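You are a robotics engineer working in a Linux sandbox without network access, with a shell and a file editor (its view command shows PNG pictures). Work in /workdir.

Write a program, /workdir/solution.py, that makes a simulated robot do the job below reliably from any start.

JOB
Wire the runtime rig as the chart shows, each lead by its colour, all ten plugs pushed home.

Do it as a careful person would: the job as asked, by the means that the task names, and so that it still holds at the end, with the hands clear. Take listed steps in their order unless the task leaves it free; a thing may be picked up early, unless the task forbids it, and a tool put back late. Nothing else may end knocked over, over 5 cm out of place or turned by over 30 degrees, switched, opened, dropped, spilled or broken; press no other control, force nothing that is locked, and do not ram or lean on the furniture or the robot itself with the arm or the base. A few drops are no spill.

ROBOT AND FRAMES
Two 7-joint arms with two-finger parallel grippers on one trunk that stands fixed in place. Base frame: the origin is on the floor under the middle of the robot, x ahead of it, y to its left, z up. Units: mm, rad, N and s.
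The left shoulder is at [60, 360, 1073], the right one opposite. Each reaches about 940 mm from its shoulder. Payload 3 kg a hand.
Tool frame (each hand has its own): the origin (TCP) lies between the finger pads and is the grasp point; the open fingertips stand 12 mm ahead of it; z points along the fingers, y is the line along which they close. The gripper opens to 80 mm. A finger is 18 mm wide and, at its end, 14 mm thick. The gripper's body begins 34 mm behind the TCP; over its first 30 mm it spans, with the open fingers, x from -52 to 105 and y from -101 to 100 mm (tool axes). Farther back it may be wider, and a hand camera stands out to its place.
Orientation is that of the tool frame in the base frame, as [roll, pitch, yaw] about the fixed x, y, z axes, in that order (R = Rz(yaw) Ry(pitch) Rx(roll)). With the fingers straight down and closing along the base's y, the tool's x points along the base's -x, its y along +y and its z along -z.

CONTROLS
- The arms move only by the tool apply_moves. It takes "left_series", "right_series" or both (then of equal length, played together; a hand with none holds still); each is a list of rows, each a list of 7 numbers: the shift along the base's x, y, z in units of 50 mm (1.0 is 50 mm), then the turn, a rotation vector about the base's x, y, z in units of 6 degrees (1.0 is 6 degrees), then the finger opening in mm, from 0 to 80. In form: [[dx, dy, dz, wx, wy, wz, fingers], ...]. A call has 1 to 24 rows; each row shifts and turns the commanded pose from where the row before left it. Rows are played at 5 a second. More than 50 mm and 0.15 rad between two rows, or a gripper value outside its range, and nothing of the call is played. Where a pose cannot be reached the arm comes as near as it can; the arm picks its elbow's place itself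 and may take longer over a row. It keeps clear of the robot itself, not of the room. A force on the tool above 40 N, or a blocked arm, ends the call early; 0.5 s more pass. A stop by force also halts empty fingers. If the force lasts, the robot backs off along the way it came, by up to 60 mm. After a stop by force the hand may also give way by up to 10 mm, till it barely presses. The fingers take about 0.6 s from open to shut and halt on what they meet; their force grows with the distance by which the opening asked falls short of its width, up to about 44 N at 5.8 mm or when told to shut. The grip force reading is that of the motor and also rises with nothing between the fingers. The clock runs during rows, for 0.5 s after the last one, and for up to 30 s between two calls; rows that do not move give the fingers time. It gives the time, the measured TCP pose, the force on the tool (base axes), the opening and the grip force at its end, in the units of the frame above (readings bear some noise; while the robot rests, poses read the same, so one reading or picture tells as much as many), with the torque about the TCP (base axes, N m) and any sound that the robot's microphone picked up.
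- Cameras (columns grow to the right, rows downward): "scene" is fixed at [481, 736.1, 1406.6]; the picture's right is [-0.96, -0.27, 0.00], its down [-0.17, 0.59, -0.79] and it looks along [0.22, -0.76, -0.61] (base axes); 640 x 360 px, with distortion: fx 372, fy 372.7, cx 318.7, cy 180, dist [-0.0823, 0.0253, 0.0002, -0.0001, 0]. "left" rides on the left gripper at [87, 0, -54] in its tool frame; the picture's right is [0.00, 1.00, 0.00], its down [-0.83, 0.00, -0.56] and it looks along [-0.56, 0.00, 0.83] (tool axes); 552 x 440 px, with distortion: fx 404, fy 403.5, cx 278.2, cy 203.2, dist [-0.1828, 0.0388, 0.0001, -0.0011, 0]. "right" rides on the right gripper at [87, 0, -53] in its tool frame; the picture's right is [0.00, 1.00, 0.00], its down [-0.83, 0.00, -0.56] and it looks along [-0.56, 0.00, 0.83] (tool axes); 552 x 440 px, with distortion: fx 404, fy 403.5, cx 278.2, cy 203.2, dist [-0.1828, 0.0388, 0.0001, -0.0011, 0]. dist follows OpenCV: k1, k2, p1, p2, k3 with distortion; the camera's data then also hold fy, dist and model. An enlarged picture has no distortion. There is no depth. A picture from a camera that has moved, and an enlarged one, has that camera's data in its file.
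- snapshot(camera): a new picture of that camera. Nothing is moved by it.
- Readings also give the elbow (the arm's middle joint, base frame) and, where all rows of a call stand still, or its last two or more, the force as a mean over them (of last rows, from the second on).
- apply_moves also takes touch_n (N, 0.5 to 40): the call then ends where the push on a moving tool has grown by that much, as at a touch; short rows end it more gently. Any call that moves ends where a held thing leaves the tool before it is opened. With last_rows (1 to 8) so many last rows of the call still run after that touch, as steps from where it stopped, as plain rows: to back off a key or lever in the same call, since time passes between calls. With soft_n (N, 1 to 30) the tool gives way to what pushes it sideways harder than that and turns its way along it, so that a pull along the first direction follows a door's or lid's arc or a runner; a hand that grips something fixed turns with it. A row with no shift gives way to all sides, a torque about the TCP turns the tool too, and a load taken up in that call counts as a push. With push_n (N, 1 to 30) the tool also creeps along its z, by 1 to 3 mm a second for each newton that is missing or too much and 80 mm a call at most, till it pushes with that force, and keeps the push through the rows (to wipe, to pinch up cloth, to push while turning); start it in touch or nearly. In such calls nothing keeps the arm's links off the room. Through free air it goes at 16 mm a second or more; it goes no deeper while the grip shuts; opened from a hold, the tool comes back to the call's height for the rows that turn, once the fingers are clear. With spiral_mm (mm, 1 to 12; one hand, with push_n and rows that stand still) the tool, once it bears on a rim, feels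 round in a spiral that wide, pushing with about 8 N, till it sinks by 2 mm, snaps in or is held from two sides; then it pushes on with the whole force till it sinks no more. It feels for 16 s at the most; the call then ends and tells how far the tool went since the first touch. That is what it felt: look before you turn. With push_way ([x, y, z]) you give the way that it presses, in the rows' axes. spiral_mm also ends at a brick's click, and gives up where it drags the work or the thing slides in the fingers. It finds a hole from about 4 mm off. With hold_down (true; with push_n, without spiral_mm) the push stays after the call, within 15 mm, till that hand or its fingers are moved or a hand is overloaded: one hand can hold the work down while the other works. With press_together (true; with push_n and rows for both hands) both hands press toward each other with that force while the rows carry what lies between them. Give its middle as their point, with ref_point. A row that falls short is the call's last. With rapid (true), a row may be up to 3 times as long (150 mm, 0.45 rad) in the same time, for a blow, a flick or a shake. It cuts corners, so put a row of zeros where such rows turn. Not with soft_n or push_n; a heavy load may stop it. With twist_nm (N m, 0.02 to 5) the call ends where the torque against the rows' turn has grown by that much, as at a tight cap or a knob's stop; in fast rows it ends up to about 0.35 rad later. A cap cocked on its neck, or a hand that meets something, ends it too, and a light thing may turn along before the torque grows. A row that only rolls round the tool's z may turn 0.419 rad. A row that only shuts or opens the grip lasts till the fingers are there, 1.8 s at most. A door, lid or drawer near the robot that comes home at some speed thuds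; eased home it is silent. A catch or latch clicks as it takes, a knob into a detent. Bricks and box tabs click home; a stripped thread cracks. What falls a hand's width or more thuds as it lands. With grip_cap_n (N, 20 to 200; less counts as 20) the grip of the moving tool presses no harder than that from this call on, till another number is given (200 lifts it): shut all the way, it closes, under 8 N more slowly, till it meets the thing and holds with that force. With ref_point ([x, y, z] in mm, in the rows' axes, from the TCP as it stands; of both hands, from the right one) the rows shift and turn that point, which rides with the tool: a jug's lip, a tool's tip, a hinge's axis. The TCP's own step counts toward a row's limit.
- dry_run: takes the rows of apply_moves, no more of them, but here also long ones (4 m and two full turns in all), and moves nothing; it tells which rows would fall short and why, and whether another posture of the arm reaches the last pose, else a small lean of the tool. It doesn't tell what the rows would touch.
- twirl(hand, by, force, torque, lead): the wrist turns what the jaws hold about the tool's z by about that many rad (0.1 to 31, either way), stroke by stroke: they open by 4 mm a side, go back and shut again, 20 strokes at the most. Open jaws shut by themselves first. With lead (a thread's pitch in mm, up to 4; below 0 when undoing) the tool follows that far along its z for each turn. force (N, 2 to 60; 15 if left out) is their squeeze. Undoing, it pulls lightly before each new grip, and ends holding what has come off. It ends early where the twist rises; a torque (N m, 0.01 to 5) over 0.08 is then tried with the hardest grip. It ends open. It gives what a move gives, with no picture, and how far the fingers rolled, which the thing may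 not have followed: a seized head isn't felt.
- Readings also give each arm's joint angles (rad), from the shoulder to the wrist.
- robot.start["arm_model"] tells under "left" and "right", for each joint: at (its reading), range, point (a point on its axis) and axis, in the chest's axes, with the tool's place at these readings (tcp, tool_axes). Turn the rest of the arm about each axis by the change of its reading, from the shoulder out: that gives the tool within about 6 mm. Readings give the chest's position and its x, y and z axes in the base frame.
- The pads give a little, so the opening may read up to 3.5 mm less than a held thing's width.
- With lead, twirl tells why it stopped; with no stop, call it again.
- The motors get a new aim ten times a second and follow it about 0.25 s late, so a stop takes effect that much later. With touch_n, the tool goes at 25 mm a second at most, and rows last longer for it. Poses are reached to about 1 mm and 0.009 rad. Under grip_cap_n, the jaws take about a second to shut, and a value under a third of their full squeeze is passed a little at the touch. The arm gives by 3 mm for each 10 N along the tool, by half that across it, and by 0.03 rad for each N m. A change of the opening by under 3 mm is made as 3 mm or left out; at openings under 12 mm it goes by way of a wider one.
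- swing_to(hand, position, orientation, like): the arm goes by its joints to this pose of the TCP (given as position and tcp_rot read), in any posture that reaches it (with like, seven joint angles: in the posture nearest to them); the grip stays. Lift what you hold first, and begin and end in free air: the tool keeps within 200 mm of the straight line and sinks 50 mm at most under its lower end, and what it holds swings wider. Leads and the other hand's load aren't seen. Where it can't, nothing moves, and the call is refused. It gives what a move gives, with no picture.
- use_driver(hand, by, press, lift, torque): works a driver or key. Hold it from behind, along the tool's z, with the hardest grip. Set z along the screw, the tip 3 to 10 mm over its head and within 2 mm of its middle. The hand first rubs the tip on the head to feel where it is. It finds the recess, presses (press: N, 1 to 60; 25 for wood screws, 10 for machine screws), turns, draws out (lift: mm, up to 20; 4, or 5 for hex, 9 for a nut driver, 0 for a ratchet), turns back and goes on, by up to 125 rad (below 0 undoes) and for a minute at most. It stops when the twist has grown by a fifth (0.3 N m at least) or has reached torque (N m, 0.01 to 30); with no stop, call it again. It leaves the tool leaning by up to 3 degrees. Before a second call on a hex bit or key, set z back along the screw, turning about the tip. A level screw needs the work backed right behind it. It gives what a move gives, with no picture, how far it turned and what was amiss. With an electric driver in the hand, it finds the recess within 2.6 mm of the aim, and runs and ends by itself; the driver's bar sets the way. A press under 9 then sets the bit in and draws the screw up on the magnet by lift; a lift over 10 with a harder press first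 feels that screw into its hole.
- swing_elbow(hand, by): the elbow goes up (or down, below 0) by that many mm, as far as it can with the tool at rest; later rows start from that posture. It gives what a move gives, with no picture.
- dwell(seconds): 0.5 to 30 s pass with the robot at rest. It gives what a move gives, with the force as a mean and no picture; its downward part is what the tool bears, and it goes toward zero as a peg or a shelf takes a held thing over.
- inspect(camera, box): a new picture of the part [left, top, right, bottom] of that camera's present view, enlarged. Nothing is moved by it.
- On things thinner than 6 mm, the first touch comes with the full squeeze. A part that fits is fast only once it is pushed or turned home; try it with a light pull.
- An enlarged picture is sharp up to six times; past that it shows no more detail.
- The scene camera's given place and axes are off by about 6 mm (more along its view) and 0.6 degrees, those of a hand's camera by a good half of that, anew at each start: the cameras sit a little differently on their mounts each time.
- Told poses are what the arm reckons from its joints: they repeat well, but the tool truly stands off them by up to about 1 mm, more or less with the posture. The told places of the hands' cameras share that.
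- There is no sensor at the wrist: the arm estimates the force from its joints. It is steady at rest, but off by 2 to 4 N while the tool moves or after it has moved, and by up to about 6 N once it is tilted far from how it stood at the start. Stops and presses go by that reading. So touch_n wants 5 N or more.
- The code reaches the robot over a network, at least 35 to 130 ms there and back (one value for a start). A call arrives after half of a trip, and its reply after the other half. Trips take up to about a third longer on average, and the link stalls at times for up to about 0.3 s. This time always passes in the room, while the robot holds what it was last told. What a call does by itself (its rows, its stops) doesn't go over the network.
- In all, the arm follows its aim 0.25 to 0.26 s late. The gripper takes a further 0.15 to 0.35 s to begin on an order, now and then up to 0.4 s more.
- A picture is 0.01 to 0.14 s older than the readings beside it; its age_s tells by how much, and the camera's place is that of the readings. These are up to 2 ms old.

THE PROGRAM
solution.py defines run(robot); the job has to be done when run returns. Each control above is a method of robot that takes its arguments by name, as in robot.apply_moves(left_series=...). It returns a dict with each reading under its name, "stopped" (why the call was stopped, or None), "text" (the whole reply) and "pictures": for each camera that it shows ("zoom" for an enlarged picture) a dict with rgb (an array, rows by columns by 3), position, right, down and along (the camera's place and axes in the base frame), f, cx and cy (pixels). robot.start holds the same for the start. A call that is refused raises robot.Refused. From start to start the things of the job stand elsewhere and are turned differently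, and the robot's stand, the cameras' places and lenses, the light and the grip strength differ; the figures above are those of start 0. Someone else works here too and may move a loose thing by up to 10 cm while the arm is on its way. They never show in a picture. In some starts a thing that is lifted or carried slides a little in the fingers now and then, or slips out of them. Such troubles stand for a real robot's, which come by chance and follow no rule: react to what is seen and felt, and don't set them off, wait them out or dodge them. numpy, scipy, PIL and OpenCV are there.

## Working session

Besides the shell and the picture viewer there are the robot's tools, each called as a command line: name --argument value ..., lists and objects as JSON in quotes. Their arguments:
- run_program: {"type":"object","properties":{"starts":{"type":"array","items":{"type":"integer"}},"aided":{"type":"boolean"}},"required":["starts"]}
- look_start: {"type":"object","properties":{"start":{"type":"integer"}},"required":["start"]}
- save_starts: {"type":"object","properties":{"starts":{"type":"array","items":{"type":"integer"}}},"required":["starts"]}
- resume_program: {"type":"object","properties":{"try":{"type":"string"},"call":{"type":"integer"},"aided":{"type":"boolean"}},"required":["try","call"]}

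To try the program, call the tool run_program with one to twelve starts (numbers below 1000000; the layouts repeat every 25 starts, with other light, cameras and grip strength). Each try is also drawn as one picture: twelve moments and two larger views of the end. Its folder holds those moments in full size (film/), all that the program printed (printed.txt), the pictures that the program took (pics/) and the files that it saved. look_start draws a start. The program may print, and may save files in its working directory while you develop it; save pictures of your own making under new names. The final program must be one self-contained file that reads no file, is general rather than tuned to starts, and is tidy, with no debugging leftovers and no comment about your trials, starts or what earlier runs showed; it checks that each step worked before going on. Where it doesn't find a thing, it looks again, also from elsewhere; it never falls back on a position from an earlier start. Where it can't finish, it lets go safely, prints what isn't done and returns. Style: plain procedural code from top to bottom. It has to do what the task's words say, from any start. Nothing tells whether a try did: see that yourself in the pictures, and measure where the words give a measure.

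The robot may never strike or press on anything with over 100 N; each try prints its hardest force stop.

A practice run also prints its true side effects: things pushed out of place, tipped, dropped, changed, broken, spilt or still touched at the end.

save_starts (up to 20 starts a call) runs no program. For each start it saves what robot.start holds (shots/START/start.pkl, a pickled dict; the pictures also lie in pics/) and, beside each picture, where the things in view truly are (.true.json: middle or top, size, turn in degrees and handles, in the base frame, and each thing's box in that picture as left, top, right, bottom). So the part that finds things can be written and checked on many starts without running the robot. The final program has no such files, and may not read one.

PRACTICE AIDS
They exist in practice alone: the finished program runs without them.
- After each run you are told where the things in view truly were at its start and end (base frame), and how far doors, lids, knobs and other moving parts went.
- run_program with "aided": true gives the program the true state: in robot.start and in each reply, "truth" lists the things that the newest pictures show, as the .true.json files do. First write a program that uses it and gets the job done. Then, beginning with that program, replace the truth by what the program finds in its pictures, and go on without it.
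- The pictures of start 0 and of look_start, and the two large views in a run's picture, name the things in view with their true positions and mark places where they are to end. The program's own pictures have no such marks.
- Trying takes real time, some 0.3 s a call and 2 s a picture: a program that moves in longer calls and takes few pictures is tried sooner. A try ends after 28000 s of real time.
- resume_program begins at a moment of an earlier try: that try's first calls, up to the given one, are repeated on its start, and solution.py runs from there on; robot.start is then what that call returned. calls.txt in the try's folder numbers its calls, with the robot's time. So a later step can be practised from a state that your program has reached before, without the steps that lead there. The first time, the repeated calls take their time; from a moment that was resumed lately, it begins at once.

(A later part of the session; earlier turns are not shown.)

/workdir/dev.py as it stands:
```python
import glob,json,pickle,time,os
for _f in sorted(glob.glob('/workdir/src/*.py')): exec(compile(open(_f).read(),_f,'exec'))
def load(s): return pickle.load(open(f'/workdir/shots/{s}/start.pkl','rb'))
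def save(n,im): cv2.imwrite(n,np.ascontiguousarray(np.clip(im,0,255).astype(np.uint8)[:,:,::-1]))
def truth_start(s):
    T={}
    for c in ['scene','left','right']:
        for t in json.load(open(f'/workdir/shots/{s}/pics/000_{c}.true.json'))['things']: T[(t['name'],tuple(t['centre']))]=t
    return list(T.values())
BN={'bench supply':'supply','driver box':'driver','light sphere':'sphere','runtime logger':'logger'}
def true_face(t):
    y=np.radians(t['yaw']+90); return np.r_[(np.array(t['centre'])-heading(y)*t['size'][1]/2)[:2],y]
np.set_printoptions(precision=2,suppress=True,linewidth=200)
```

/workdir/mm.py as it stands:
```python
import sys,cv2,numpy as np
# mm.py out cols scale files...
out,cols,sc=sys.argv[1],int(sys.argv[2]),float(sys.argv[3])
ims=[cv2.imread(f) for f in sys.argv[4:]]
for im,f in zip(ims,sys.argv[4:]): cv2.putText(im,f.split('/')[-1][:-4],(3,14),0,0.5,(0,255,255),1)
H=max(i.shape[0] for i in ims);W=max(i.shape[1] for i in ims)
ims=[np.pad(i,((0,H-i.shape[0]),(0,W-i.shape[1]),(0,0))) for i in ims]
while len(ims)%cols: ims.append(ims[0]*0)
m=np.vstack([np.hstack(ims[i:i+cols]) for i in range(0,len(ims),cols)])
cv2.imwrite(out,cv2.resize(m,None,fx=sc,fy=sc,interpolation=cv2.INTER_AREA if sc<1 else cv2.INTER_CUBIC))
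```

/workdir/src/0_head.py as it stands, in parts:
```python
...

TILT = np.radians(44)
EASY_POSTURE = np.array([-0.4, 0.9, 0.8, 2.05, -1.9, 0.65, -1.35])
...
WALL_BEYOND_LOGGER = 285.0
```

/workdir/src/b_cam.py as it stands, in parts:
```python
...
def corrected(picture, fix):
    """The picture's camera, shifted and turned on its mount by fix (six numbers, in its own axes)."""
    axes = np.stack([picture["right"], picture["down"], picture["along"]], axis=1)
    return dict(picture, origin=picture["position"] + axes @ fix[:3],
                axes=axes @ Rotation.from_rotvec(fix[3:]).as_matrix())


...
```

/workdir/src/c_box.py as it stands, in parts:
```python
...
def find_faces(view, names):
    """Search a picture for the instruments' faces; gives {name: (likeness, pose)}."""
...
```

```bash
cd /workdir; grep -o "stopped in row 3.*" runs/008_start0/printed.txt | head -2
cat > src/a_kin.py <<'E'
# ---------------------------------------------------------------- geometry and arm postures

def turn(axis, angle):
    x, y, z = axis
    k = np.array([[0, -z, y], [z, 0, -x], [-y, x, 0]])
    return np.eye(3) + np.sin(angle) * k + (1 - np.cos(angle)) * k @ k


def heading(yaw):
    return np.array([np.cos(yaw), np.sin(yaw), 0.0])


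def wrap(angle):
    return (angle + np.pi) % (2 * np.pi) - np.pi


def grip_axes(yaw, tilt=TILT, roll=0.0):
    """Tool axes with the fingers leaning forward by tilt and the camera on the far side."""
    return turn(UP, yaw) @ turn([1, 0, 0], roll) @ turn([0, 1, 0], -tilt) @ np.diag([1.0, -1.0, -1.0])


def arm_chain(cell, hand, q):
    """Tool position and axes, and the joints' points and axes, at the joint angles q."""
    model = cell["arms"][hand]
    rot, shift = np.eye(3), cell["chest"].copy()
    points, axes = np.zeros((7, 3)), np.zeros((7, 3))
    for i in range(7):
        points[i] = rot @ model["point"][i] + shift
        axes[i] = rot @ model["axis"][i]
        rot = rot @ turn(model["axis"][i], q[i] - model["at"][i])
        shift = points[i] - rot @ model["point"][i]
    return rot @ model["tcp"] + shift, rot @ model["tool_axes"].T, points, axes


def posture(cell, hand, pos, rot):
    """Joint angles for a tool pose that keep off the joint limits and the wall, or None."""
    low, high = cell["arms"][hand]["range"].T
    q = EASY_POSTURE.copy()
    for _ in range(60):
        at, axes_now, points, axes = arm_chain(cell, hand, q)
        miss = np.r_[(pos - at) / 300, Rotation.from_matrix(rot @ axes_now.T).as_rotvec()]
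        jacobian = np.vstack([np.cross(axes, at - points).T / 300, axes.T])
        under, over = np.exp(np.minimum((low - q) / 0.15, 1)), np.exp(np.minimum((q - high) / 0.15, 1))
        slope = 0.02 * (q - EASY_POSTURE) + 2 * (over - under)
        curve = np.diag(0.05 + 2 * (under + over) / 0.15)
        gaps = points[:, 1] - cell["wall"] - ARM_RADIUS
        for joint in (3, 5, 6):
            lever = np.zeros(7)
            lever[:joint] = np.cross(axes[:joint], points[joint] - points[:joint])[:, 1] / 15
            weight = 0.3 * np.exp(min(-gaps[joint] / 15, 1))
            slope -= weight * lever
            curve += weight * np.outer(lever, lever)
        step = np.linalg.solve(curve + 1e4 * jacobian.T @ jacobian, 1e4 * jacobian.T @ miss - slope)
        q += step * min(1.0, 0.25 / max(np.abs(step).max(), 1e-9))
        if np.abs(step).max() < 5e-3:
            break
    fit = np.abs(miss).max() < 0.01 and np.minimum(q - low, high - q).min() > 0.1 and gaps[3:].min() > 0
    return q if fit else None


E
cat > t_kin3.py <<'E'
from dev import *
d=load(0)
cell=dict(chest=np.array(d['chest position']),wall=-525,arms={h:{k:np.array(v) for k,v in m.items()} for h,m in d['arm_model'].items()})
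for m in cell['arms'].values(): m['axis']/=np.linalg.norm(m['axis'],axis=1)[:,None]
t=time.time();n=0
for th in (44,30,0):
  for h,wall,pts in (('left',-525,((520,330,756),(740,380,756),(520,150,756),(760,150,756),(520,0,756),(760,0,756),(760,-100,756),(560,250,930),(560,50,930),(520,400,1000))),('right',-525,((520,-260,756),(700,-300,756),(760,-265,756),(520,-120,756),(760,-120,756),(760,0,756),(760,80,756),(560,-240,930),(560,-60,930),(520,-325,1000))),('right',-675,((600,-450,756),(760,-415,756)))):
    cell['wall']=wall
    for p in pts:
        o=[]
        for yaw in ((-60,-45,-30,-15,0,15,30,45,60,75) if th else (-150,-120,-90,-60,-30,0,45,90,135,180)):
            q=posture(cell,h,np.array(p,float),grip_axes(np.radians(yaw),np.radians(th)));n+=1
            o.append(f"{q[4]:4.1f} {q[5]:4.1f} {q[6]:4.1f}" if q is not None else ' '*14)
        print(f"{th:2d}",h[0],f"{p[0]} {p[1]:4d} {p[2]:4d}",'|'.join(o))
print((time.time()-t)/n)
E
python3 t_kin3.py
```

```text
stopped in row 3 (left hand): the force on the tool passed its limit at 40 N (the readings are from after the stop); the commanded pose is now the measured one ['the left tool went since the first touch: [16.8, 2.0, 0.5]', 'heard: snap', 'stops so far: 1, the hardest at 40 N', 'stopped in row 3 (left hand): the force on the tool passed its limit at 40 N (the readings are from after the stop); the commanded pose is now the measured one']
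44 l 520  330  756 -2.3 -0.3 -2.5|-2.4  0.1 -2.5|-2.6  0.4 -2.2|-2.8  0.6 -1.9|              |-2.6  0.8 -0.6|-2.3  0.8 -0.5|-2.0  0.9 -0.5|-1.8  1.1 -0.4|-1.5  1.1 -0.4
44 l 740  380  756               |              |-2.1 -0.3 -2.1|-2.3  0.1 -1.8|-2.4  0.4 -1.4|-2.3  0.5 -1.1|-2.1  0.6 -1.0|-1.9  0.8 -0.9|-1.7  1.0 -0.9|-1.5  1.2 -0.8
44 l 520  150  756 -2.4  0.2 -2.4|-2.6  0.4 -2.0|-2.7  0.7 -1.6|-2.7  0.8 -1.1|-2.4  0.8 -0.7|-2.2  0.9 -0.6|-1.9  1.1 -0.6|-1.7  1.2 -0.5|-1.5  1.3 -0.4|-1.3  1.4 -0.3
44 l 760  150  756               |-1.4  0.0 -2.9|-2.1  0.1 -1.8|-2.3  0.3 -1.4|-2.1  0.5 -1.2|-2.0  0.7 -1.1|-1.8  0.9 -1.0|-1.6  1.1 -1.0|-1.4  1.2 -0.9|-1.2  1.4 -0.9
44 l 520    0  756 -2.5  0.3 -2.0|-2.6  0.5 -1.6|-2.6  0.7 -1.2|-2.4  0.7 -0.9|-2.1  0.9 -0.8|-1.9  1.1 -0.7|-1.7  1.2 -0.6|-1.5  1.3 -0.5|-1.3  1.4 -0.5|-1.1  1.5 -0.4
44 l 760    0  756 -1.1  0.2 -3.4|-1.4  0.0 -2.7|-1.9  0.1 -1.8|-1.9  0.3 -1.5|-1.9  0.6 -1.3|-1.7  0.8 -1.2|-1.5  1.0 -1.2|-1.3  1.2 -1.1|              |              
44 l 760 -100  756 -1.0  0.3 -3.4|-1.0  0.1 -2.8|-1.4  0.2 -2.1|-1.6  0.4 -1.7|-1.5  0.6 -1.5|-1.4  0.8 -1.4|              |              |              |              
44 l 560  250  930 -2.5 -0.4 -1.9|-2.1 -0.2 -2.1|-2.2  0.2 -1.8|-2.3  0.4 -1.5|-2.3  0.2 -0.9|-1.9  0.4 -0.9|-1.6  0.6 -1.0|-1.4  0.8 -0.9|-1.2  1.1 -0.8|-1.1  1.3 -0.7
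44 l 560   50  930 -1.7  0.1 -2.6|-2.1  0.2 -1.8|-2.1  0.3 -1.5|-2.0  0.5 -1.2|-1.8  0.7 -1.1|-1.6  0.9 -1.0|-1.5  1.1 -0.9|-1.3  1.3 -0.8|-1.2  1.5 -0.7|-1.1  1.7 -0.6
44 l 520  400 1000               |              |-2.4 -0.4 -1.7|-2.1 -0.2 -1.7|-2.3 -0.0 -1.3|-2.1 -0.0 -1.0|-1.6  0.2 -1.3|-1.3  0.4 -1.3|-1.1  0.7 -1.2|-0.9  0.9 -1.1
44 r 520 -260  756 -1.6  1.0 -0.4|-1.8  0.9 -0.4|-2.1  0.8 -0.4|-2.4  0.7 -0.4|-2.7  0.6 -0.4|              |              |              |              |              
44 r 700 -300  756 -1.5  0.9 -0.8|-1.7  0.7 -0.8|-2.0  0.6 -0.8|-2.3  0.4 -0.7|-2.7  0.3 -0.6|              |              |              |              |              
44 r 760 -265  756 -1.5  1.1 -0.9|-1.6  0.8 -0.9|-1.8  0.6 -1.0|-2.0  0.4 -1.0|-2.4  0.2 -0.9|-2.7  0.0 -0.9|              |              |              |              
44 r 520 -120  756 -1.5  1.3 -0.4|-1.7  1.2 -0.5|-1.9  1.1 -0.6|-2.1  0.9 -0.6|-2.4  0.8 -0.6|-2.6  0.6 -0.7|              |              |              |              
44 r 760 -120  756 -1.4  1.2 -0.9|-1.6  1.1 -1.0|-1.7  0.9 -1.1|-1.9  0.7 -1.1|-2.1  0.4 -1.2|-2.2  0.2 -1.3|-2.2 -0.0 -1.6|-2.3 -0.4 -1.5|              |              
44 r 760    0  756               |-1.3  1.2 -1.1|-1.5  1.0 -1.2|-1.7  0.8 -1.2|-1.9  0.6 -1.3|-1.9  0.3 -1.5|-1.9  0.1 -1.8|-1.4  0.0 -2.7|-1.1  0.2 -3.4|              
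44 r 760   80  756               |              |-1.2  1.0 -1.3|-1.5  0.8 -1.4|-1.6  0.6 -1.5|-1.7  0.4 -1.7|-1.5  0.2 -2.0|-1.1  0.1 -2.8|-1.0  0.2 -3.4|              
44 r 560 -240  930 -1.2  1.0 -0.8|-1.4  0.8 -0.9|-1.6  0.6 -1.0|-1.9  0.4 -0.9|-2.3  0.2 -0.8|-2.6  0.1 -0.8|              |              |              |              
44 r 560  -60  930 -1.2  1.5 -0.7|-1.3  1.3 -0.8|-1.5  1.1 -0.9|-1.6  0.8 -1.0|-1.8  0.6 -1.1|-2.0  0.3 -1.1|-2.3  0.2 -1.2|-2.4 -0.0 -1.3|-2.0 -0.2 -2.0|              
44 r 520 -325 1000 -1.0  0.8 -1.1|-1.1  0.6 -1.2|-1.4  0.3 -1.3|-1.7  0.0 -1.2|-2.4 -0.0 -0.8|-2.7 -0.1 -0.8|              |              |              |              
44 r 600 -450  756 -1.9  0.9 -0.6|-2.2  0.8 -0.6|-2.4  0.6 -0.7|-2.7  0.5 -0.8|              |              |              |              |              |              
44 r 760 -415  756 -1.7  0.9 -0.9|-1.9  0.8 -1.0|-2.1  0.6 -1.0|-2.3  0.4 -1.1|-2.4  0.2 -1.3|-2.3 -0.0 -1.7|-2.4 -0.4 -1.7|              |              |              
30 l 520  330  756 -2.3 -0.3 -2.3|-2.1  0.0 -2.4|-2.3  0.3 -2.0|-2.4  0.4 -1.7|-2.4  0.5 -1.3|-2.3  0.5 -1.0|-2.1  0.6 -0.8|-1.9  0.7 -0.7|-1.7  0.8 -0.6|-1.5  0.9 -0.5
30 l 740  380  756               |-1.3  0.5 -3.5|-1.3  0.3 -3.0|-1.5  0.2 -2.5|-1.7  0.3 -2.0|-1.7  0.4 -1.6|-1.7  0.6 -1.4|-1.6  0.7 -1.2|-1.5  0.9 -1.1|-1.3  1.0 -0.9
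30 l 520  150  756 -2.0  0.0 -2.4|-2.2  0.3 -1.9|-2.3  0.4 -1.6|-2.3  0.5 -1.3|-2.1  0.6 -1.0|-2.0  0.7 -0.9|-1.8  0.9 -0.8|-1.6  1.0 -0.6|-1.4  1.1 -0.5|-1.3  1.1 -0.4
30 l 760  150  756 -1.2  0.6 -3.5|-1.2  0.3 -3.1|-1.4  0.3 -2.6|-1.5  0.4 -2.1|-1.6  0.5 -1.8|-1.6  0.6 -1.5|-1.5  0.8 -1.3|-1.4  0.9 -1.2|-1.3  1.1 -1.0|-1.1  1.2 -0.9
30 l 520    0  756 -1.9  0.2 -2.2|-2.1  0.3 -1.8|-2.1  0.5 -1.5|-2.0  0.6 -1.3|-1.9  0.8 -1.1|-1.7  0.9 -0.9|-1.6  1.0 -0.8|-1.4  1.1 -0.6|-1.3  1.2 -0.5|-1.1  1.3 -0.4
30 l 760    0  756 -1.1  0.5 -3.4|-1.1  0.4 -3.0|-1.3  0.4 -2.5|-1.4  0.5 -2.1|-1.4  0.6 -1.8|-1.4  0.8 -1.6|-1.3  0.9 -1.4|-1.1  1.1 -1.3|-0.9  1.2 -1.2|              
30 l 760 -100  756 -0.9  0.5 -3.4|-0.8  0.4 -3.0|-1.0  0.4 -2.6|-1.1  0.5 -2.2|-1.1  0.7 -1.9|-1.0  0.8 -1.8|              |              |              |              
30 l 560  250  930 -1.3  0.7 -3.3|-1.4  0.5 -2.9|-1.5  0.5 -2.5|-1.6  0.4 -2.1|-1.6  0.5 -1.7|-1.2  0.3 -1.6|-1.1  0.4 -1.4|-1.0  0.6 -1.2|-1.0  0.9 -1.0|-1.0  1.1 -0.8
30 l 560   50  930 -1.4  0.5 -2.9|-1.5  0.5 -2.4|-1.5  0.5 -2.1|-1.5  0.6 -1.7|-1.5  0.7 -1.5|-1.4  0.9 -1.3|-1.3  1.0 -1.1|-1.2  1.2 -0.9|-1.1  1.3 -0.8|-1.0  1.4 -0.6
30 l 520  400 1000               |-1.2  0.9 -3.4|-1.3  0.8 -3.0|-1.4  0.7 -2.6|-1.1  0.3 -2.4|-1.0  0.3 -2.2|-0.9  0.3 -2.0|-0.8  0.5 -1.7|-0.7  0.6 -1.5|-0.6  0.8 -1.3
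30 r 520 -260  756 -1.4  0.7 -0.6|-1.7  0.6 -0.6|-1.9  0.5 -0.7|-2.2  0.4 -0.7|-2.5  0.3 -0.7|-2.7  0.2 -0.8|              |              |              |              
30 r 700 -300  756 -1.2  0.7 -1.0|-1.4  0.5 -1.1|-1.5  0.4 -1.2|-1.6  0.2 -1.3|-1.8 -0.0 -1.4|-2.3 -0.2 -1.1|-2.5 -0.3 -1.3|              |              |              
30 r 760 -265  756 -1.2  0.9 -1.1|-1.3  0.7 -1.2|-1.3  0.5 -1.4|-1.4  0.3 -1.6|-1.3  0.1 -1.9|-0.9 -0.0 -2.5|-0.5 -0.0 -3.3|              |              |              
30 r 520 -120  756 -1.4  1.0 -0.5|-1.5  0.9 -0.6|-1.7  0.8 -0.7|-1.9  0.6 -0.8|-2.0  0.5 -0.9|-2.2  0.4 -1.0|-2.4  0.2 -1.2|-2.5  0.1 -1.4|-2.4 -0.1 -1.7|-2.3 -0.3 -2.1
30 r 760 -120  756 -1.2  1.1 -1.0|-1.4  1.0 -1.2|-1.4  0.8 -1.3|-1.5  0.6 -1.5|-1.5  0.4 -1.8|-1.4  0.3 -2.1|-1.1  0.2 -2.6|-0.8  0.2 -3.2|              |              
30 r 760    0  756 -0.8  1.2 -1.2|-1.1  1.1 -1.3|-1.3  0.9 -1.4|-1.4  0.8 -1.6|-1.4  0.6 -1.8|-1.4  0.5 -2.1|-1.2  0.4 -2.5|-1.1  0.3 -3.0|-1.1  0.5 -3.4|              
30 r 760   80  756               |              |-0.9  1.0 -1.6|-1.1  0.8 -1.7|-1.2  0.7 -1.9|-1.2  0.5 -2.2|-1.1  0.4 -2.5|-0.9  0.4 -3.0|-1.0  0.5 -3.4|              
30 r 560 -240  930 -0.9  0.8 -1.0|-1.0  0.6 -1.2|-1.1  0.5 -1.4|-1.2  0.3 -1.6|-1.3  0.1 -1.8|-1.1 -0.0 -2.3|-0.4 -0.0 -3.2|              |              |              
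30 r 560  -60  930 -1.1  1.3 -0.8|-1.1  1.1 -1.0|-1.2  0.9 -1.2|-1.3  0.7 -1.3|-1.3  0.5 -1.6|-1.3  0.3 -1.8|-1.2  0.2 -2.2|-0.9  0.1 -2.7|-0.6  0.1 -3.4|              
30 r 520 -325 1000 -0.7  0.7 -1.4|-0.7  0.5 -1.6|-0.8  0.4 -1.9|-0.8  0.2 -2.2|-0.5  0.1 -2.7|-0.1  0.1 -3.3|              |              |              |              
30 r 600 -450  756 -1.7  0.7 -0.8|-1.9  0.5 -0.9|-2.1  0.4 -1.0|-2.2  0.2 -1.1|-2.4  0.1 -1.3|-2.4 -0.1 -1.5|-2.6 -0.3 -1.6|              |              |              
30 r 760 -415  756 -1.4  0.8 -1.2|-1.5  0.7 -1.3|-1.6  0.5 -1.5|-1.6  0.3 -1.8|-1.5  0.2 -2.2|-1.2  0.1 -2.7|-0.9  0.2 -3.3|              |              |              
 0 l 520  330  756               |              |              |-1.4  0.8 -3.2|-1.3  0.7 -2.7|-1.3  0.7 -2.2|-1.3  0.6 -1.4|-1.2  0.6 -0.7|-1.1  0.5  0.1|-1.0  0.4  0.8
 0 l 740  380  756               |              |              |              |-1.1  1.0 -3.2|-1.0  0.9 -2.7|-0.9  0.9 -1.9|-0.9  0.9 -1.1|-0.8  0.8 -0.4|-0.7  0.8  0.4
 0 l 520  150  756               |              |-1.5  1.0 -3.4|-1.3  0.8 -2.9|-1.3  0.8 -2.4|-1.3  0.7 -1.9|-1.2  0.7 -1.1|-1.2  0.7 -0.4|-1.1  0.6  0.4|-0.9  0.5  1.1
 0 l 760  150  756               |              |              |-1.2  1.1 -3.4|-0.9  1.0 -3.0|-0.9  1.0 -2.5|-0.8  1.0 -1.7|-0.8  0.9 -0.9|-0.7  0.9 -0.2|-0.7  0.9  0.6
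 0 l 520    0  756               |              |-1.3  1.0 -3.3|-1.2  0.9 -2.8|-1.2  0.8 -2.3|-1.2  0.8 -1.8|-1.1  0.8 -1.0|-1.1  0.8 -0.3|-1.0  0.7  0.5|-0.8  0.6  1.2
 0 l 760    0  756               |              |              |-1.0  1.2 -3.5|-0.6  1.1 -3.0|-0.6  1.1 -2.5|-0.5  1.1 -1.7|-0.5  1.1 -0.9|-0.5  1.1 -0.2|-0.5  1.1  0.6
 0 l 760 -100  756               |              |              |              |              |              |              |              |              |              
 0 l 560  250  930               |              |              |-1.2  1.3 -3.2|-1.1  1.2 -2.7|-1.1  1.1 -2.2|-1.0  1.1 -1.5|-0.9  1.0 -0.7|-0.8  0.9 -0.0|-0.2  0.7  0.4
 0 l 560   50  930               |              |-1.3  1.4 -3.4|-1.1  1.2 -3.0|-1.0  1.2 -2.5|-1.0  1.1 -2.0|-0.9  1.1 -1.2|-0.8  1.0 -0.5|-0.7  0.9  0.2|-0.5  0.9  0.9
 0 l 520  400 1000               |              |              |-1.2  1.6 -3.4|-1.1  1.4 -3.0|-1.0  1.3 -2.5|-1.0  1.3 -1.7|-1.0  1.3 -1.0|-0.9  1.2 -0.2|-0.9  1.2  0.6
 0 r 520 -260  756 -0.5  0.3  0.1|-0.5  0.3 -0.4|-0.6  0.3 -1.0|-0.6  0.3 -1.5|-0.6  0.3 -2.0|-0.6  0.3 -2.5|-0.7  0.3 -3.2|              |              |-0.5  0.3  0.6
 0 r 700 -300  756 -0.3  0.6 -0.3|-0.3  0.6 -0.8|-0.3  0.6 -1.3|-0.3  0.6 -1.8|-0.3  0.6 -2.3|-0.3  0.6 -2.8|-0.5  0.6 -3.5|              |              |-0.2  0.6  0.2
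 0 r 760 -265  756 -0.4  0.8 -0.2|-0.4  0.8 -0.7|-0.4  0.8 -1.2|-0.4  0.8 -1.7|-0.4  0.8 -2.3|-0.4  0.8 -2.8|-0.6  0.8 -3.5|              |              |-0.3  0.8  0.3
 0 r 520 -120  756 -0.8  0.5  0.5|-0.8  0.5  0.0|-0.8  0.5 -0.5|-0.9  0.5 -1.0|-0.9  0.5 -1.5|-0.9  0.5 -2.1|-0.9  0.5 -2.8|-1.1  0.6 -3.5|              |-0.7  0.4  1.0
 0 r 760 -120  756 -0.7  0.9  0.1|-0.7  0.9 -0.4|-0.7  1.0 -0.9|-0.8  1.0 -1.4|-0.8  1.0 -1.9|-0.8  1.0 -2.5|-0.9  1.0 -3.2|              |              |-0.6  0.9  0.6
 0 r 760    0  756 -0.5  1.1  0.1|-0.5  1.1 -0.4|-0.5  1.1 -0.9|-0.5  1.1 -1.5|-0.6  1.1 -2.0|-0.6  1.1 -2.5|-0.7  1.1 -3.2|              |              |-0.5  1.1  0.6
 0 r 760   80  756               |              |              |              |              |              |              |              |              |              
 0 r 560 -240  930 -0.2  0.7 -0.2|-0.2  0.7 -0.7|-0.2  0.7 -1.2|-0.2  0.7 -1.7|-0.2  0.7 -2.2|-0.2  0.7 -2.8|-0.4  0.7 -3.4|              |              |-0.1  0.7  0.3
 0 r 560  -60  930 -0.5  0.8  0.3|-0.5  0.9 -0.2|-0.5  0.9 -0.7|-0.5  0.9 -1.2|-0.5  0.9 -1.7|-0.6  0.9 -2.2|-0.6  0.9 -3.0|              |              |-0.4  0.8  0.8
 0 r 520 -325 1000 -0.2  0.9 -0.3|-0.2  0.9 -0.8|-0.2  0.9 -1.3|-0.2  0.9 -1.9|-0.2  0.9 -2.4|-0.2  0.9 -2.9|              |              |              |-0.2  0.9  0.2
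 0 r 600 -450  756 -0.7  0.5 -0.2|-0.8  0.5 -0.7|-0.8  0.5 -1.2|-0.8  0.5 -1.7|-0.8  0.5 -2.2|-0.8  0.5 -2.7|-1.0  0.6 -3.4|              |              |-0.7  0.5  0.3
 0 r 760 -415  756 -0.7  0.8 -0.2|-0.8  0.9 -0.7|-0.8  0.9 -1.2|-0.8  0.9 -1.8|-0.8  0.9 -2.3|-0.9  0.9 -2.8|-1.2  1.1 -3.5|              |              |-0.7  0.8  0.3
0.009489498355171898
```

```bash
cd /workdir; cat > src/b_arm.py <<'E'
# ---------------------------------------------------------------- moving and looking

def tool_pose(cell, hand):
    now = cell["now"]
    return np.array(now[hand + "_position"]), Rotation.from_euler("xyz", now[hand + "_tcp_rot"]).as_matrix()


def arrived(cell, hand, pos, rot):
    at, axes = tool_pose(cell, hand)
    return np.linalg.norm(at - pos) < 4 and Rotation.from_matrix(rot @ axes.T).magnitude() < 0.04


def glide(cell, hand, pos, rot, opening, stride=25.0, rest=0, **options):
    """Move the tool along a straight line; tells whether it got there."""
    start, axes = cell["aim"][hand]
    shift, spin = pos - start, Rotation.from_matrix(rot @ axes.T).as_rotvec()
    count = int(np.clip(np.ceil(max(np.linalg.norm(shift) / stride, np.linalg.norm(spin) / 0.07)), 1, 24 - rest))
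    rows = [[*(shift / count / 50), *(np.degrees(spin) / count / 6), opening]] * count
    rows += [[0] * 6 + [opening]] * rest
    cell["now"] = cell["robot"].apply_moves(**{hand + "_series": rows}, **options)
    cell["aim"][hand] = tool_pose(cell, hand) if cell["now"]["stopped"] else (pos, rot)
    return not cell["now"]["stopped"] and arrived(cell, hand, pos, rot)


def swing(cell, hand, pos, rot):
    """Move the arm by its joints into the chosen posture for a pose; tells whether it got there."""
    q = posture(cell, hand, pos, rot)
    if q is None:
        return False
    try:
        cell["now"] = cell["robot"].swing_to(hand=hand, position=list(pos), like=list(q),
                                             orientation=list(Rotation.from_matrix(rot).as_euler("xyz")))
    except cell["robot"].Refused:
        return False
    cell["aim"][hand] = tool_pose(cell, hand) if cell["now"]["stopped"] else (pos, rot)
    return not cell["now"]["stopped"] and arrived(cell, hand, pos, rot)


def look(cell, hand):
    return corrected(cell["robot"].snapshot(camera=hand)["pictures"][hand], cell["fix"][hand])


def new_cell(robot):
    arms = {hand: {key: np.array(value, float) for key, value in robot.start["arm_model"][hand].items()}
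            for hand in HANDS}
    for model in arms.values():
        model["axis"] /= np.linalg.norm(model["axis"], axis=1)[:, None]
    cell = dict(robot=robot, now=robot.start, arms=arms, chest=np.array(robot.start["chest position"]),
                wall=-np.inf, boxes={}, fix={hand: np.zeros(6) for hand in HANDS})
    cell["aim"] = {hand: tool_pose(cell, hand) for hand in HANDS}
    return cell


E
python3 - <<'E'
s=open('/workdir/src/0_head.py').read()
s=s.replace('TILT = np.radians(44)','HANDS = {"left": ("supply", "driver"), "right": ("sphere", "logger")}\nTILT = np.radians(44)')
open('/workdir/src/0_head.py','w').write(s)
E
cat > build.sh <<'E'
#!/bin/bash
# build.sh [footer]: concatenate src/*.py (+ a development footer) into solution.py
cd /workdir; cat src/*.py > solution.py; if [ -n "$1" ]; then cat "$@" >> solution.py; fi; python3 -m py_compile solution.py; wc -l solution.py
E
chmod +x build.sh; mkdir -p foot
cat > foot/survey.py <<'E'

def run(robot):
    import pickle
    np.set_printoptions(precision=2,suppress=True,linewidth=200)
    cell=new_cell(robot); D=[]
    def shot(h,tag):
        r=robot.snapshot(camera=h); D.append(dict(tag=tag,hand=h,pic=r['pictures'][h],truth=r.get('truth'),pose=tool_pose(cell,h)))
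        print(tag,h,tool_pose(cell,h)[0],cell['now'][h+'_joint angles'],cell['now'][h+'_elbow'],cell['now']['stopped'])
        return corrected(r['pictures'][h],np.zeros(6))
    for h,y in (('left',150),('right',-220)):
        glide(cell,h,np.array([580.,y,1060]),np.diag([-1.,1,-1]),80,stride=40)
        for n,(sc,p) in find_faces(shot(h,'A'),HANDS[h]).items():
            print(n,sc,p); cell['boxes'][n]=p
    cell['wall']=cell['boxes']['logger'][1]-WALL_BEYOND_LOGGER
    for h in HANDS:
        s=1 if h=='left' else -1
        for n in (HANDS[h][::-s]):
            p=cell['boxes'][n]
            print(swing(cell,h,np.array([p[0]-185,p[1],930]),grip_axes(0.1*s)))
            shot(h,'B')
        print(swing(cell,h,np.array([520,400 if s>0 else max(-400,cell['wall']+200),1000]),grip_axes(0.3*s,0.5)))
    pickle.dump(D,open('survey.pkl','wb'))
E
./build.sh foot/survey.py
```

```text
334 solution.py
```

run_program --starts '[0,1]' --aided true

```text
start 0: the program ran to its end; ended at 27 s after 14 calls; force stops 0; side effects: none; picture: runs/009_start0/film.png
truly, at the start (base frame, mm): black lead middle [557.0, 136.0, 744.0]; black plug middle [651.0, 181.0, 746.0], turned -81.0 degrees; black plug middle [658.0, 117.0, 746.0], turned -85.0 degrees; red lead middle [594.0, 327.0, 743.0]; red plug middle [697.0, 339.0, 746.0], turned -102.0 degrees; red plug middle [684.0, 274.0, 746.0], turned -102.0 degrees; yellow lead middle [613.0, 72.0, 743.0]; yellow plug middle [711.0, 52.0, 746.0], turned -120.0 degrees; yellow plug middle [678.0, -5.0, 746.0], turned -122.0 degrees; green lead middle [512.0, -197.0, 742.0]; green plug middle [614.0, -189.0, 746.0], turned -105.0 degrees; green plug middle [597.0, -253.0, 746.0], turned -105.0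 degrees; white lead middle [591.0, -142.0, 743.0]; white plug middle [672.0, -93.0, 746.0], turned -67.0 degrees; white plug middle [698.0, -154.0, 746.0], turned -67.0 degrees; bench supply middle [850.0, 304.0, 795.0], turned -79.0 degrees
truly, at the end (base frame, mm): black lead middle [557.0, 136.0, 744.0]; black plug middle [651.0, 181.0, 746.0], turned -81.0 degrees; black plug middle [658.0, 117.0, 746.0], turned -85.0 degrees; red lead middle [594.0, 327.0, 743.0]; red plug middle [697.0, 339.0, 746.0], turned -102.0 degrees; red plug middle [684.0, 274.0, 746.0], turned -102.0 degrees; yellow lead middle [613.0, 72.0, 743.0]; yellow plug middle [711.0, 52.0, 746.0], turned -120.0 degrees; green lead middle [512.0, -197.0, 742.0]; green plug middle [614.0, -189.0, 746.0], turned -105.0 degrees; green plug middle [597.0, -253.0, 746.0], turned -105.0 degrees; white lead middle [591.0, -142.0, 743.0]; white plug middle [672.0, -93.0, 746.0], turned -67.0 degrees; white plug middle [698.0, -154.0, 746.0], turned -67.0 degrees; runtime logger middle [825.0, -241.0, 795.0], turned -98.0 degrees; bench supply middle [850.0, 304.0, 795.0], turned -79.0 degrees
A left [ 579.5  150.  1060.3] [0.239, 0.049, 0.148, 2.037, -0.01, 1.056, 0.394] [151.1, 325.0, 1385.0] None
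supply 0.9138740301132202 [771.36 289.28   0.19]
driver 0.9118220210075378 [779.63 121.24   0.02]
A right [ 580.5 -220.3 1060.6] [0.161, -0.014, 0.101, 2.112, 0.0, 1.044, 0.26] [135.9, -339.2, 1390.0] None
sphere 0.8087548017501831 [787.18 -60.03   0.04]
logger 0.9587592482566833 [ 766.51 -229.03   -0.13]
True
B left [594.1 121.2 929.9] [-0.496, 0.356, 0.941, 2.281, -1.801, 0.574, -1.127] [229.2, 374.9, 1352.2] None
True
B left [586.2 288.9 929.9] [-0.827, 0.188, 0.878, 2.388, -2.194, 0.251, -0.93] [182.1, 399.1, 1373.0] None
True
True
B right [601.7 -60.4 929.8] [-0.19, 0.394, 0.754, 2.166, -1.689, 0.623, -1.15] [243.9, -338.0, 1342.0] None
True
B right [ 582.3 -227.6  930.1] [-0.347, 0.147, 0.534, 2.382, -2.026, 0.281, -0.948] [183.7, -360.0, 1375.0] None
True

start 1: the program ran to its end; ended at 33 s after 14 calls; force stops 0; side effects: none; picture: runs/009_start1/film.png
truly, at the start (base frame, mm): black lead middle [526.0, -21.0, 745.0]; black plug middle [616.0, 37.0, 746.0], turned -76.0 degrees; black plug middle [627.0, -30.0, 746.0], turned -74.0 degrees; red lead middle [526.0, 179.0, 743.0]; red plug middle [628.0, 197.0, 746.0], turned -98.0 degrees; red plug middle [619.0, 132.0, 746.0], turned -98.0 degrees; yellow lead middle [540.0, -101.0, 744.0]; yellow plug middle [638.0, -107.0, 746.0], turned -112.0 degrees; yellow plug middle [619.0, -168.0, 746.0], turned -113.0 degrees; green lead middle [527.0, -385.0, 743.0]; green plug middle [630.0, -386.0, 746.0], turned -110.0 degrees; green plug middle [608.0, -448.0, 746.0], turned -110.0 degrees; white lead middle [563.0, -214.0, 743.0]; white plug middle [665.0, -224.0, 746.0], turned -114.0 degrees; white plug middle [638.0, -284.0, 746.0], turned -114.0 degrees; runtime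 logger middle [774.0, -385.0, 795.0], turned -88.0 degrees
truly, at the end (base frame, mm): black lead middle [526.0, -21.0, 745.0]; black plug middle [616.0, 37.0, 746.0], turned -76.0 degrees; black plug middle [627.0, -30.0, 746.0], turned -74.0 degrees; red lead middle [526.0, 179.0, 743.0]; red plug middle [628.0, 197.0, 746.0], turned -98.0 degrees; red plug middle [619.0, 132.0, 746.0], turned -98.0 degrees; yellow lead middle [540.0, -101.0, 744.0]; yellow plug middle [638.0, -107.0, 746.0], turned -112.0 degrees; yellow plug middle [619.0, -168.0, 746.0], turned -113.0 degrees; green lead middle [527.0, -385.0, 743.0]; green plug middle [630.0, -386.0, 746.0], turned -110.0 degrees; green plug middle [608.0, -448.0, 746.0], turned -110.0 degrees; white lead middle [563.0, -214.0, 743.0]; white plug middle [665.0, -224.0, 746.0], turned -114.0 degrees; white plug middle [638.0, -284.0, 746.0], turned -114.0 degrees; runtime logger middle [774.0, -385.0, 795.0], turned -88.0 degrees
A left [ 579.5  150.  1060. ] [0.295, 0.049, 0.089, 2.039, -0.005, 1.054, 0.387] [150.9, 325.0, 1385.1] None
supply 0.9080148339271545 [726.93 133.58   0.08]
driver 0.9236790537834167 [734.66 -30.43  -0.02]
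A right [ 579.1 -221.  1060.5] [0.063, -0.019, 0.197, 2.121, 0.003, 1.04, 0.258] [134.1, -339.0, 1390.1] None
sphere 0.8381794691085815 [ 741.3  -214.43    0.01]
logger 0.9416824579238892 [ 715.69 -387.02    0.04]
True
B left [550.  -30.7 929.7] [-0.173, 0.546, 1.002, 2.119, -1.669, 0.911, -1.114] [271.0, 326.0, 1320.0] None
True
B left [541.3 133.7 930.5] [-0.436, 0.148, 0.874, 2.433, -1.799, 0.459, -0.997] [176.0, 345.0, 1378.0] None
True
True
B right [ 555.6 -215.1  930.3] [-0.532, 0.098, 0.763, 2.454, -2.023, 0.305, -0.906] [167.1, -357.0, 1382.0] None
True
B right [ 530.9 -386.5  930.2] [-1.785, 0.428, 1.557, 2.576, -2.347, 0.309, -1.162] [112.2, -507.0, 1360.0] None
True
```

View /workdir/runs/009_start0/film.png

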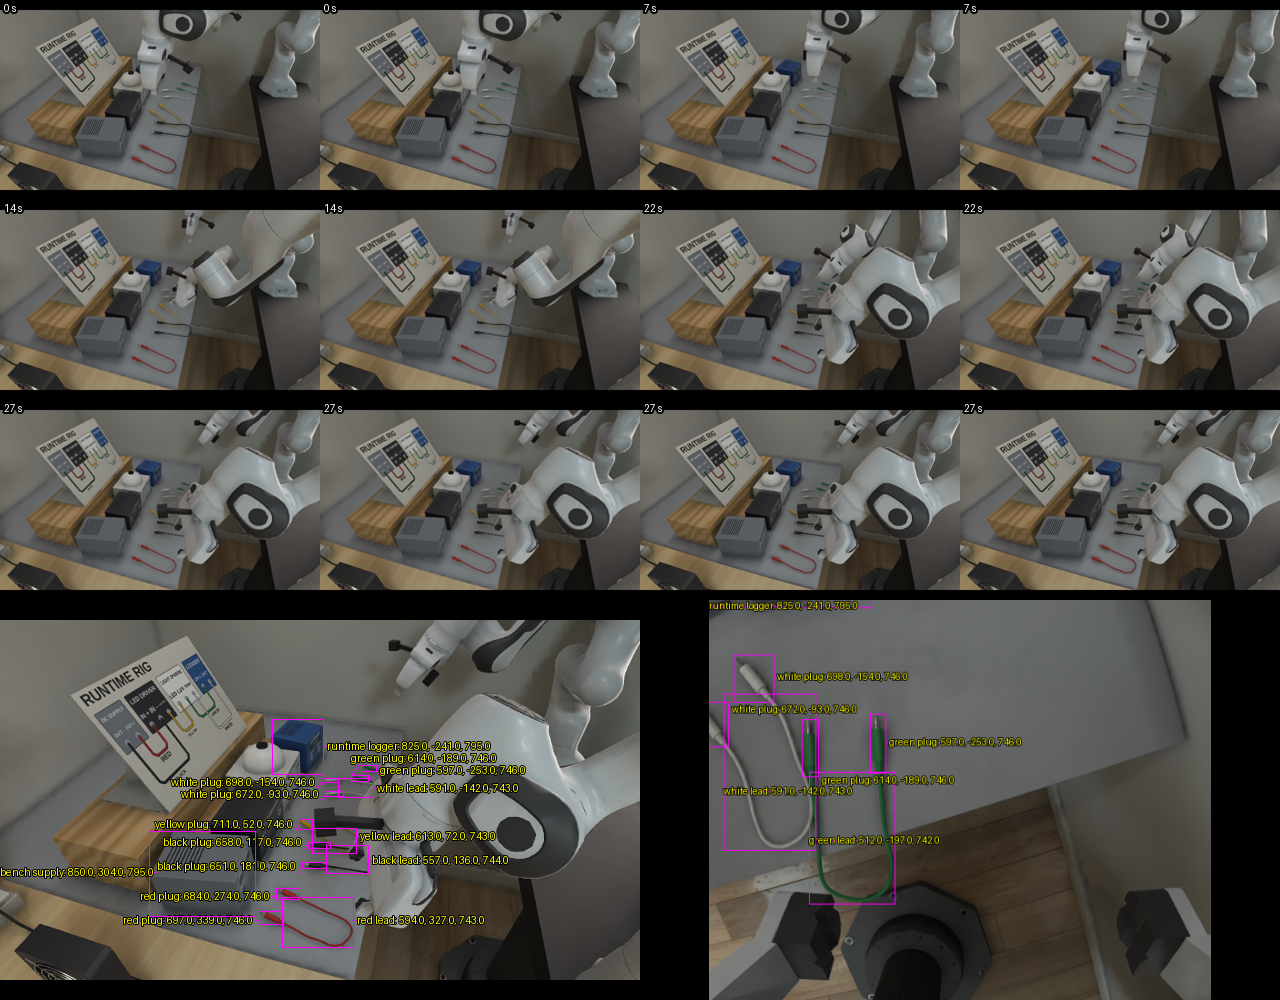

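```bash
cd /workdir; ls runs/009_start0/pics; python3 mm.py tmp/a.png 3 0.9 $(ls runs/009_start0/pics/0*.png | grep -v 000_)
```

```text
000_left.json
000_left.png
000_right.json
000_right.png
000_scene.json
000_scene.png
002_left.json
002_left.png
005_right.json
005_right.png
008_left.json
008_left.png
010_left.json
010_left.png
014_right.json
014_right.png
016_right.json
016_right.png
```

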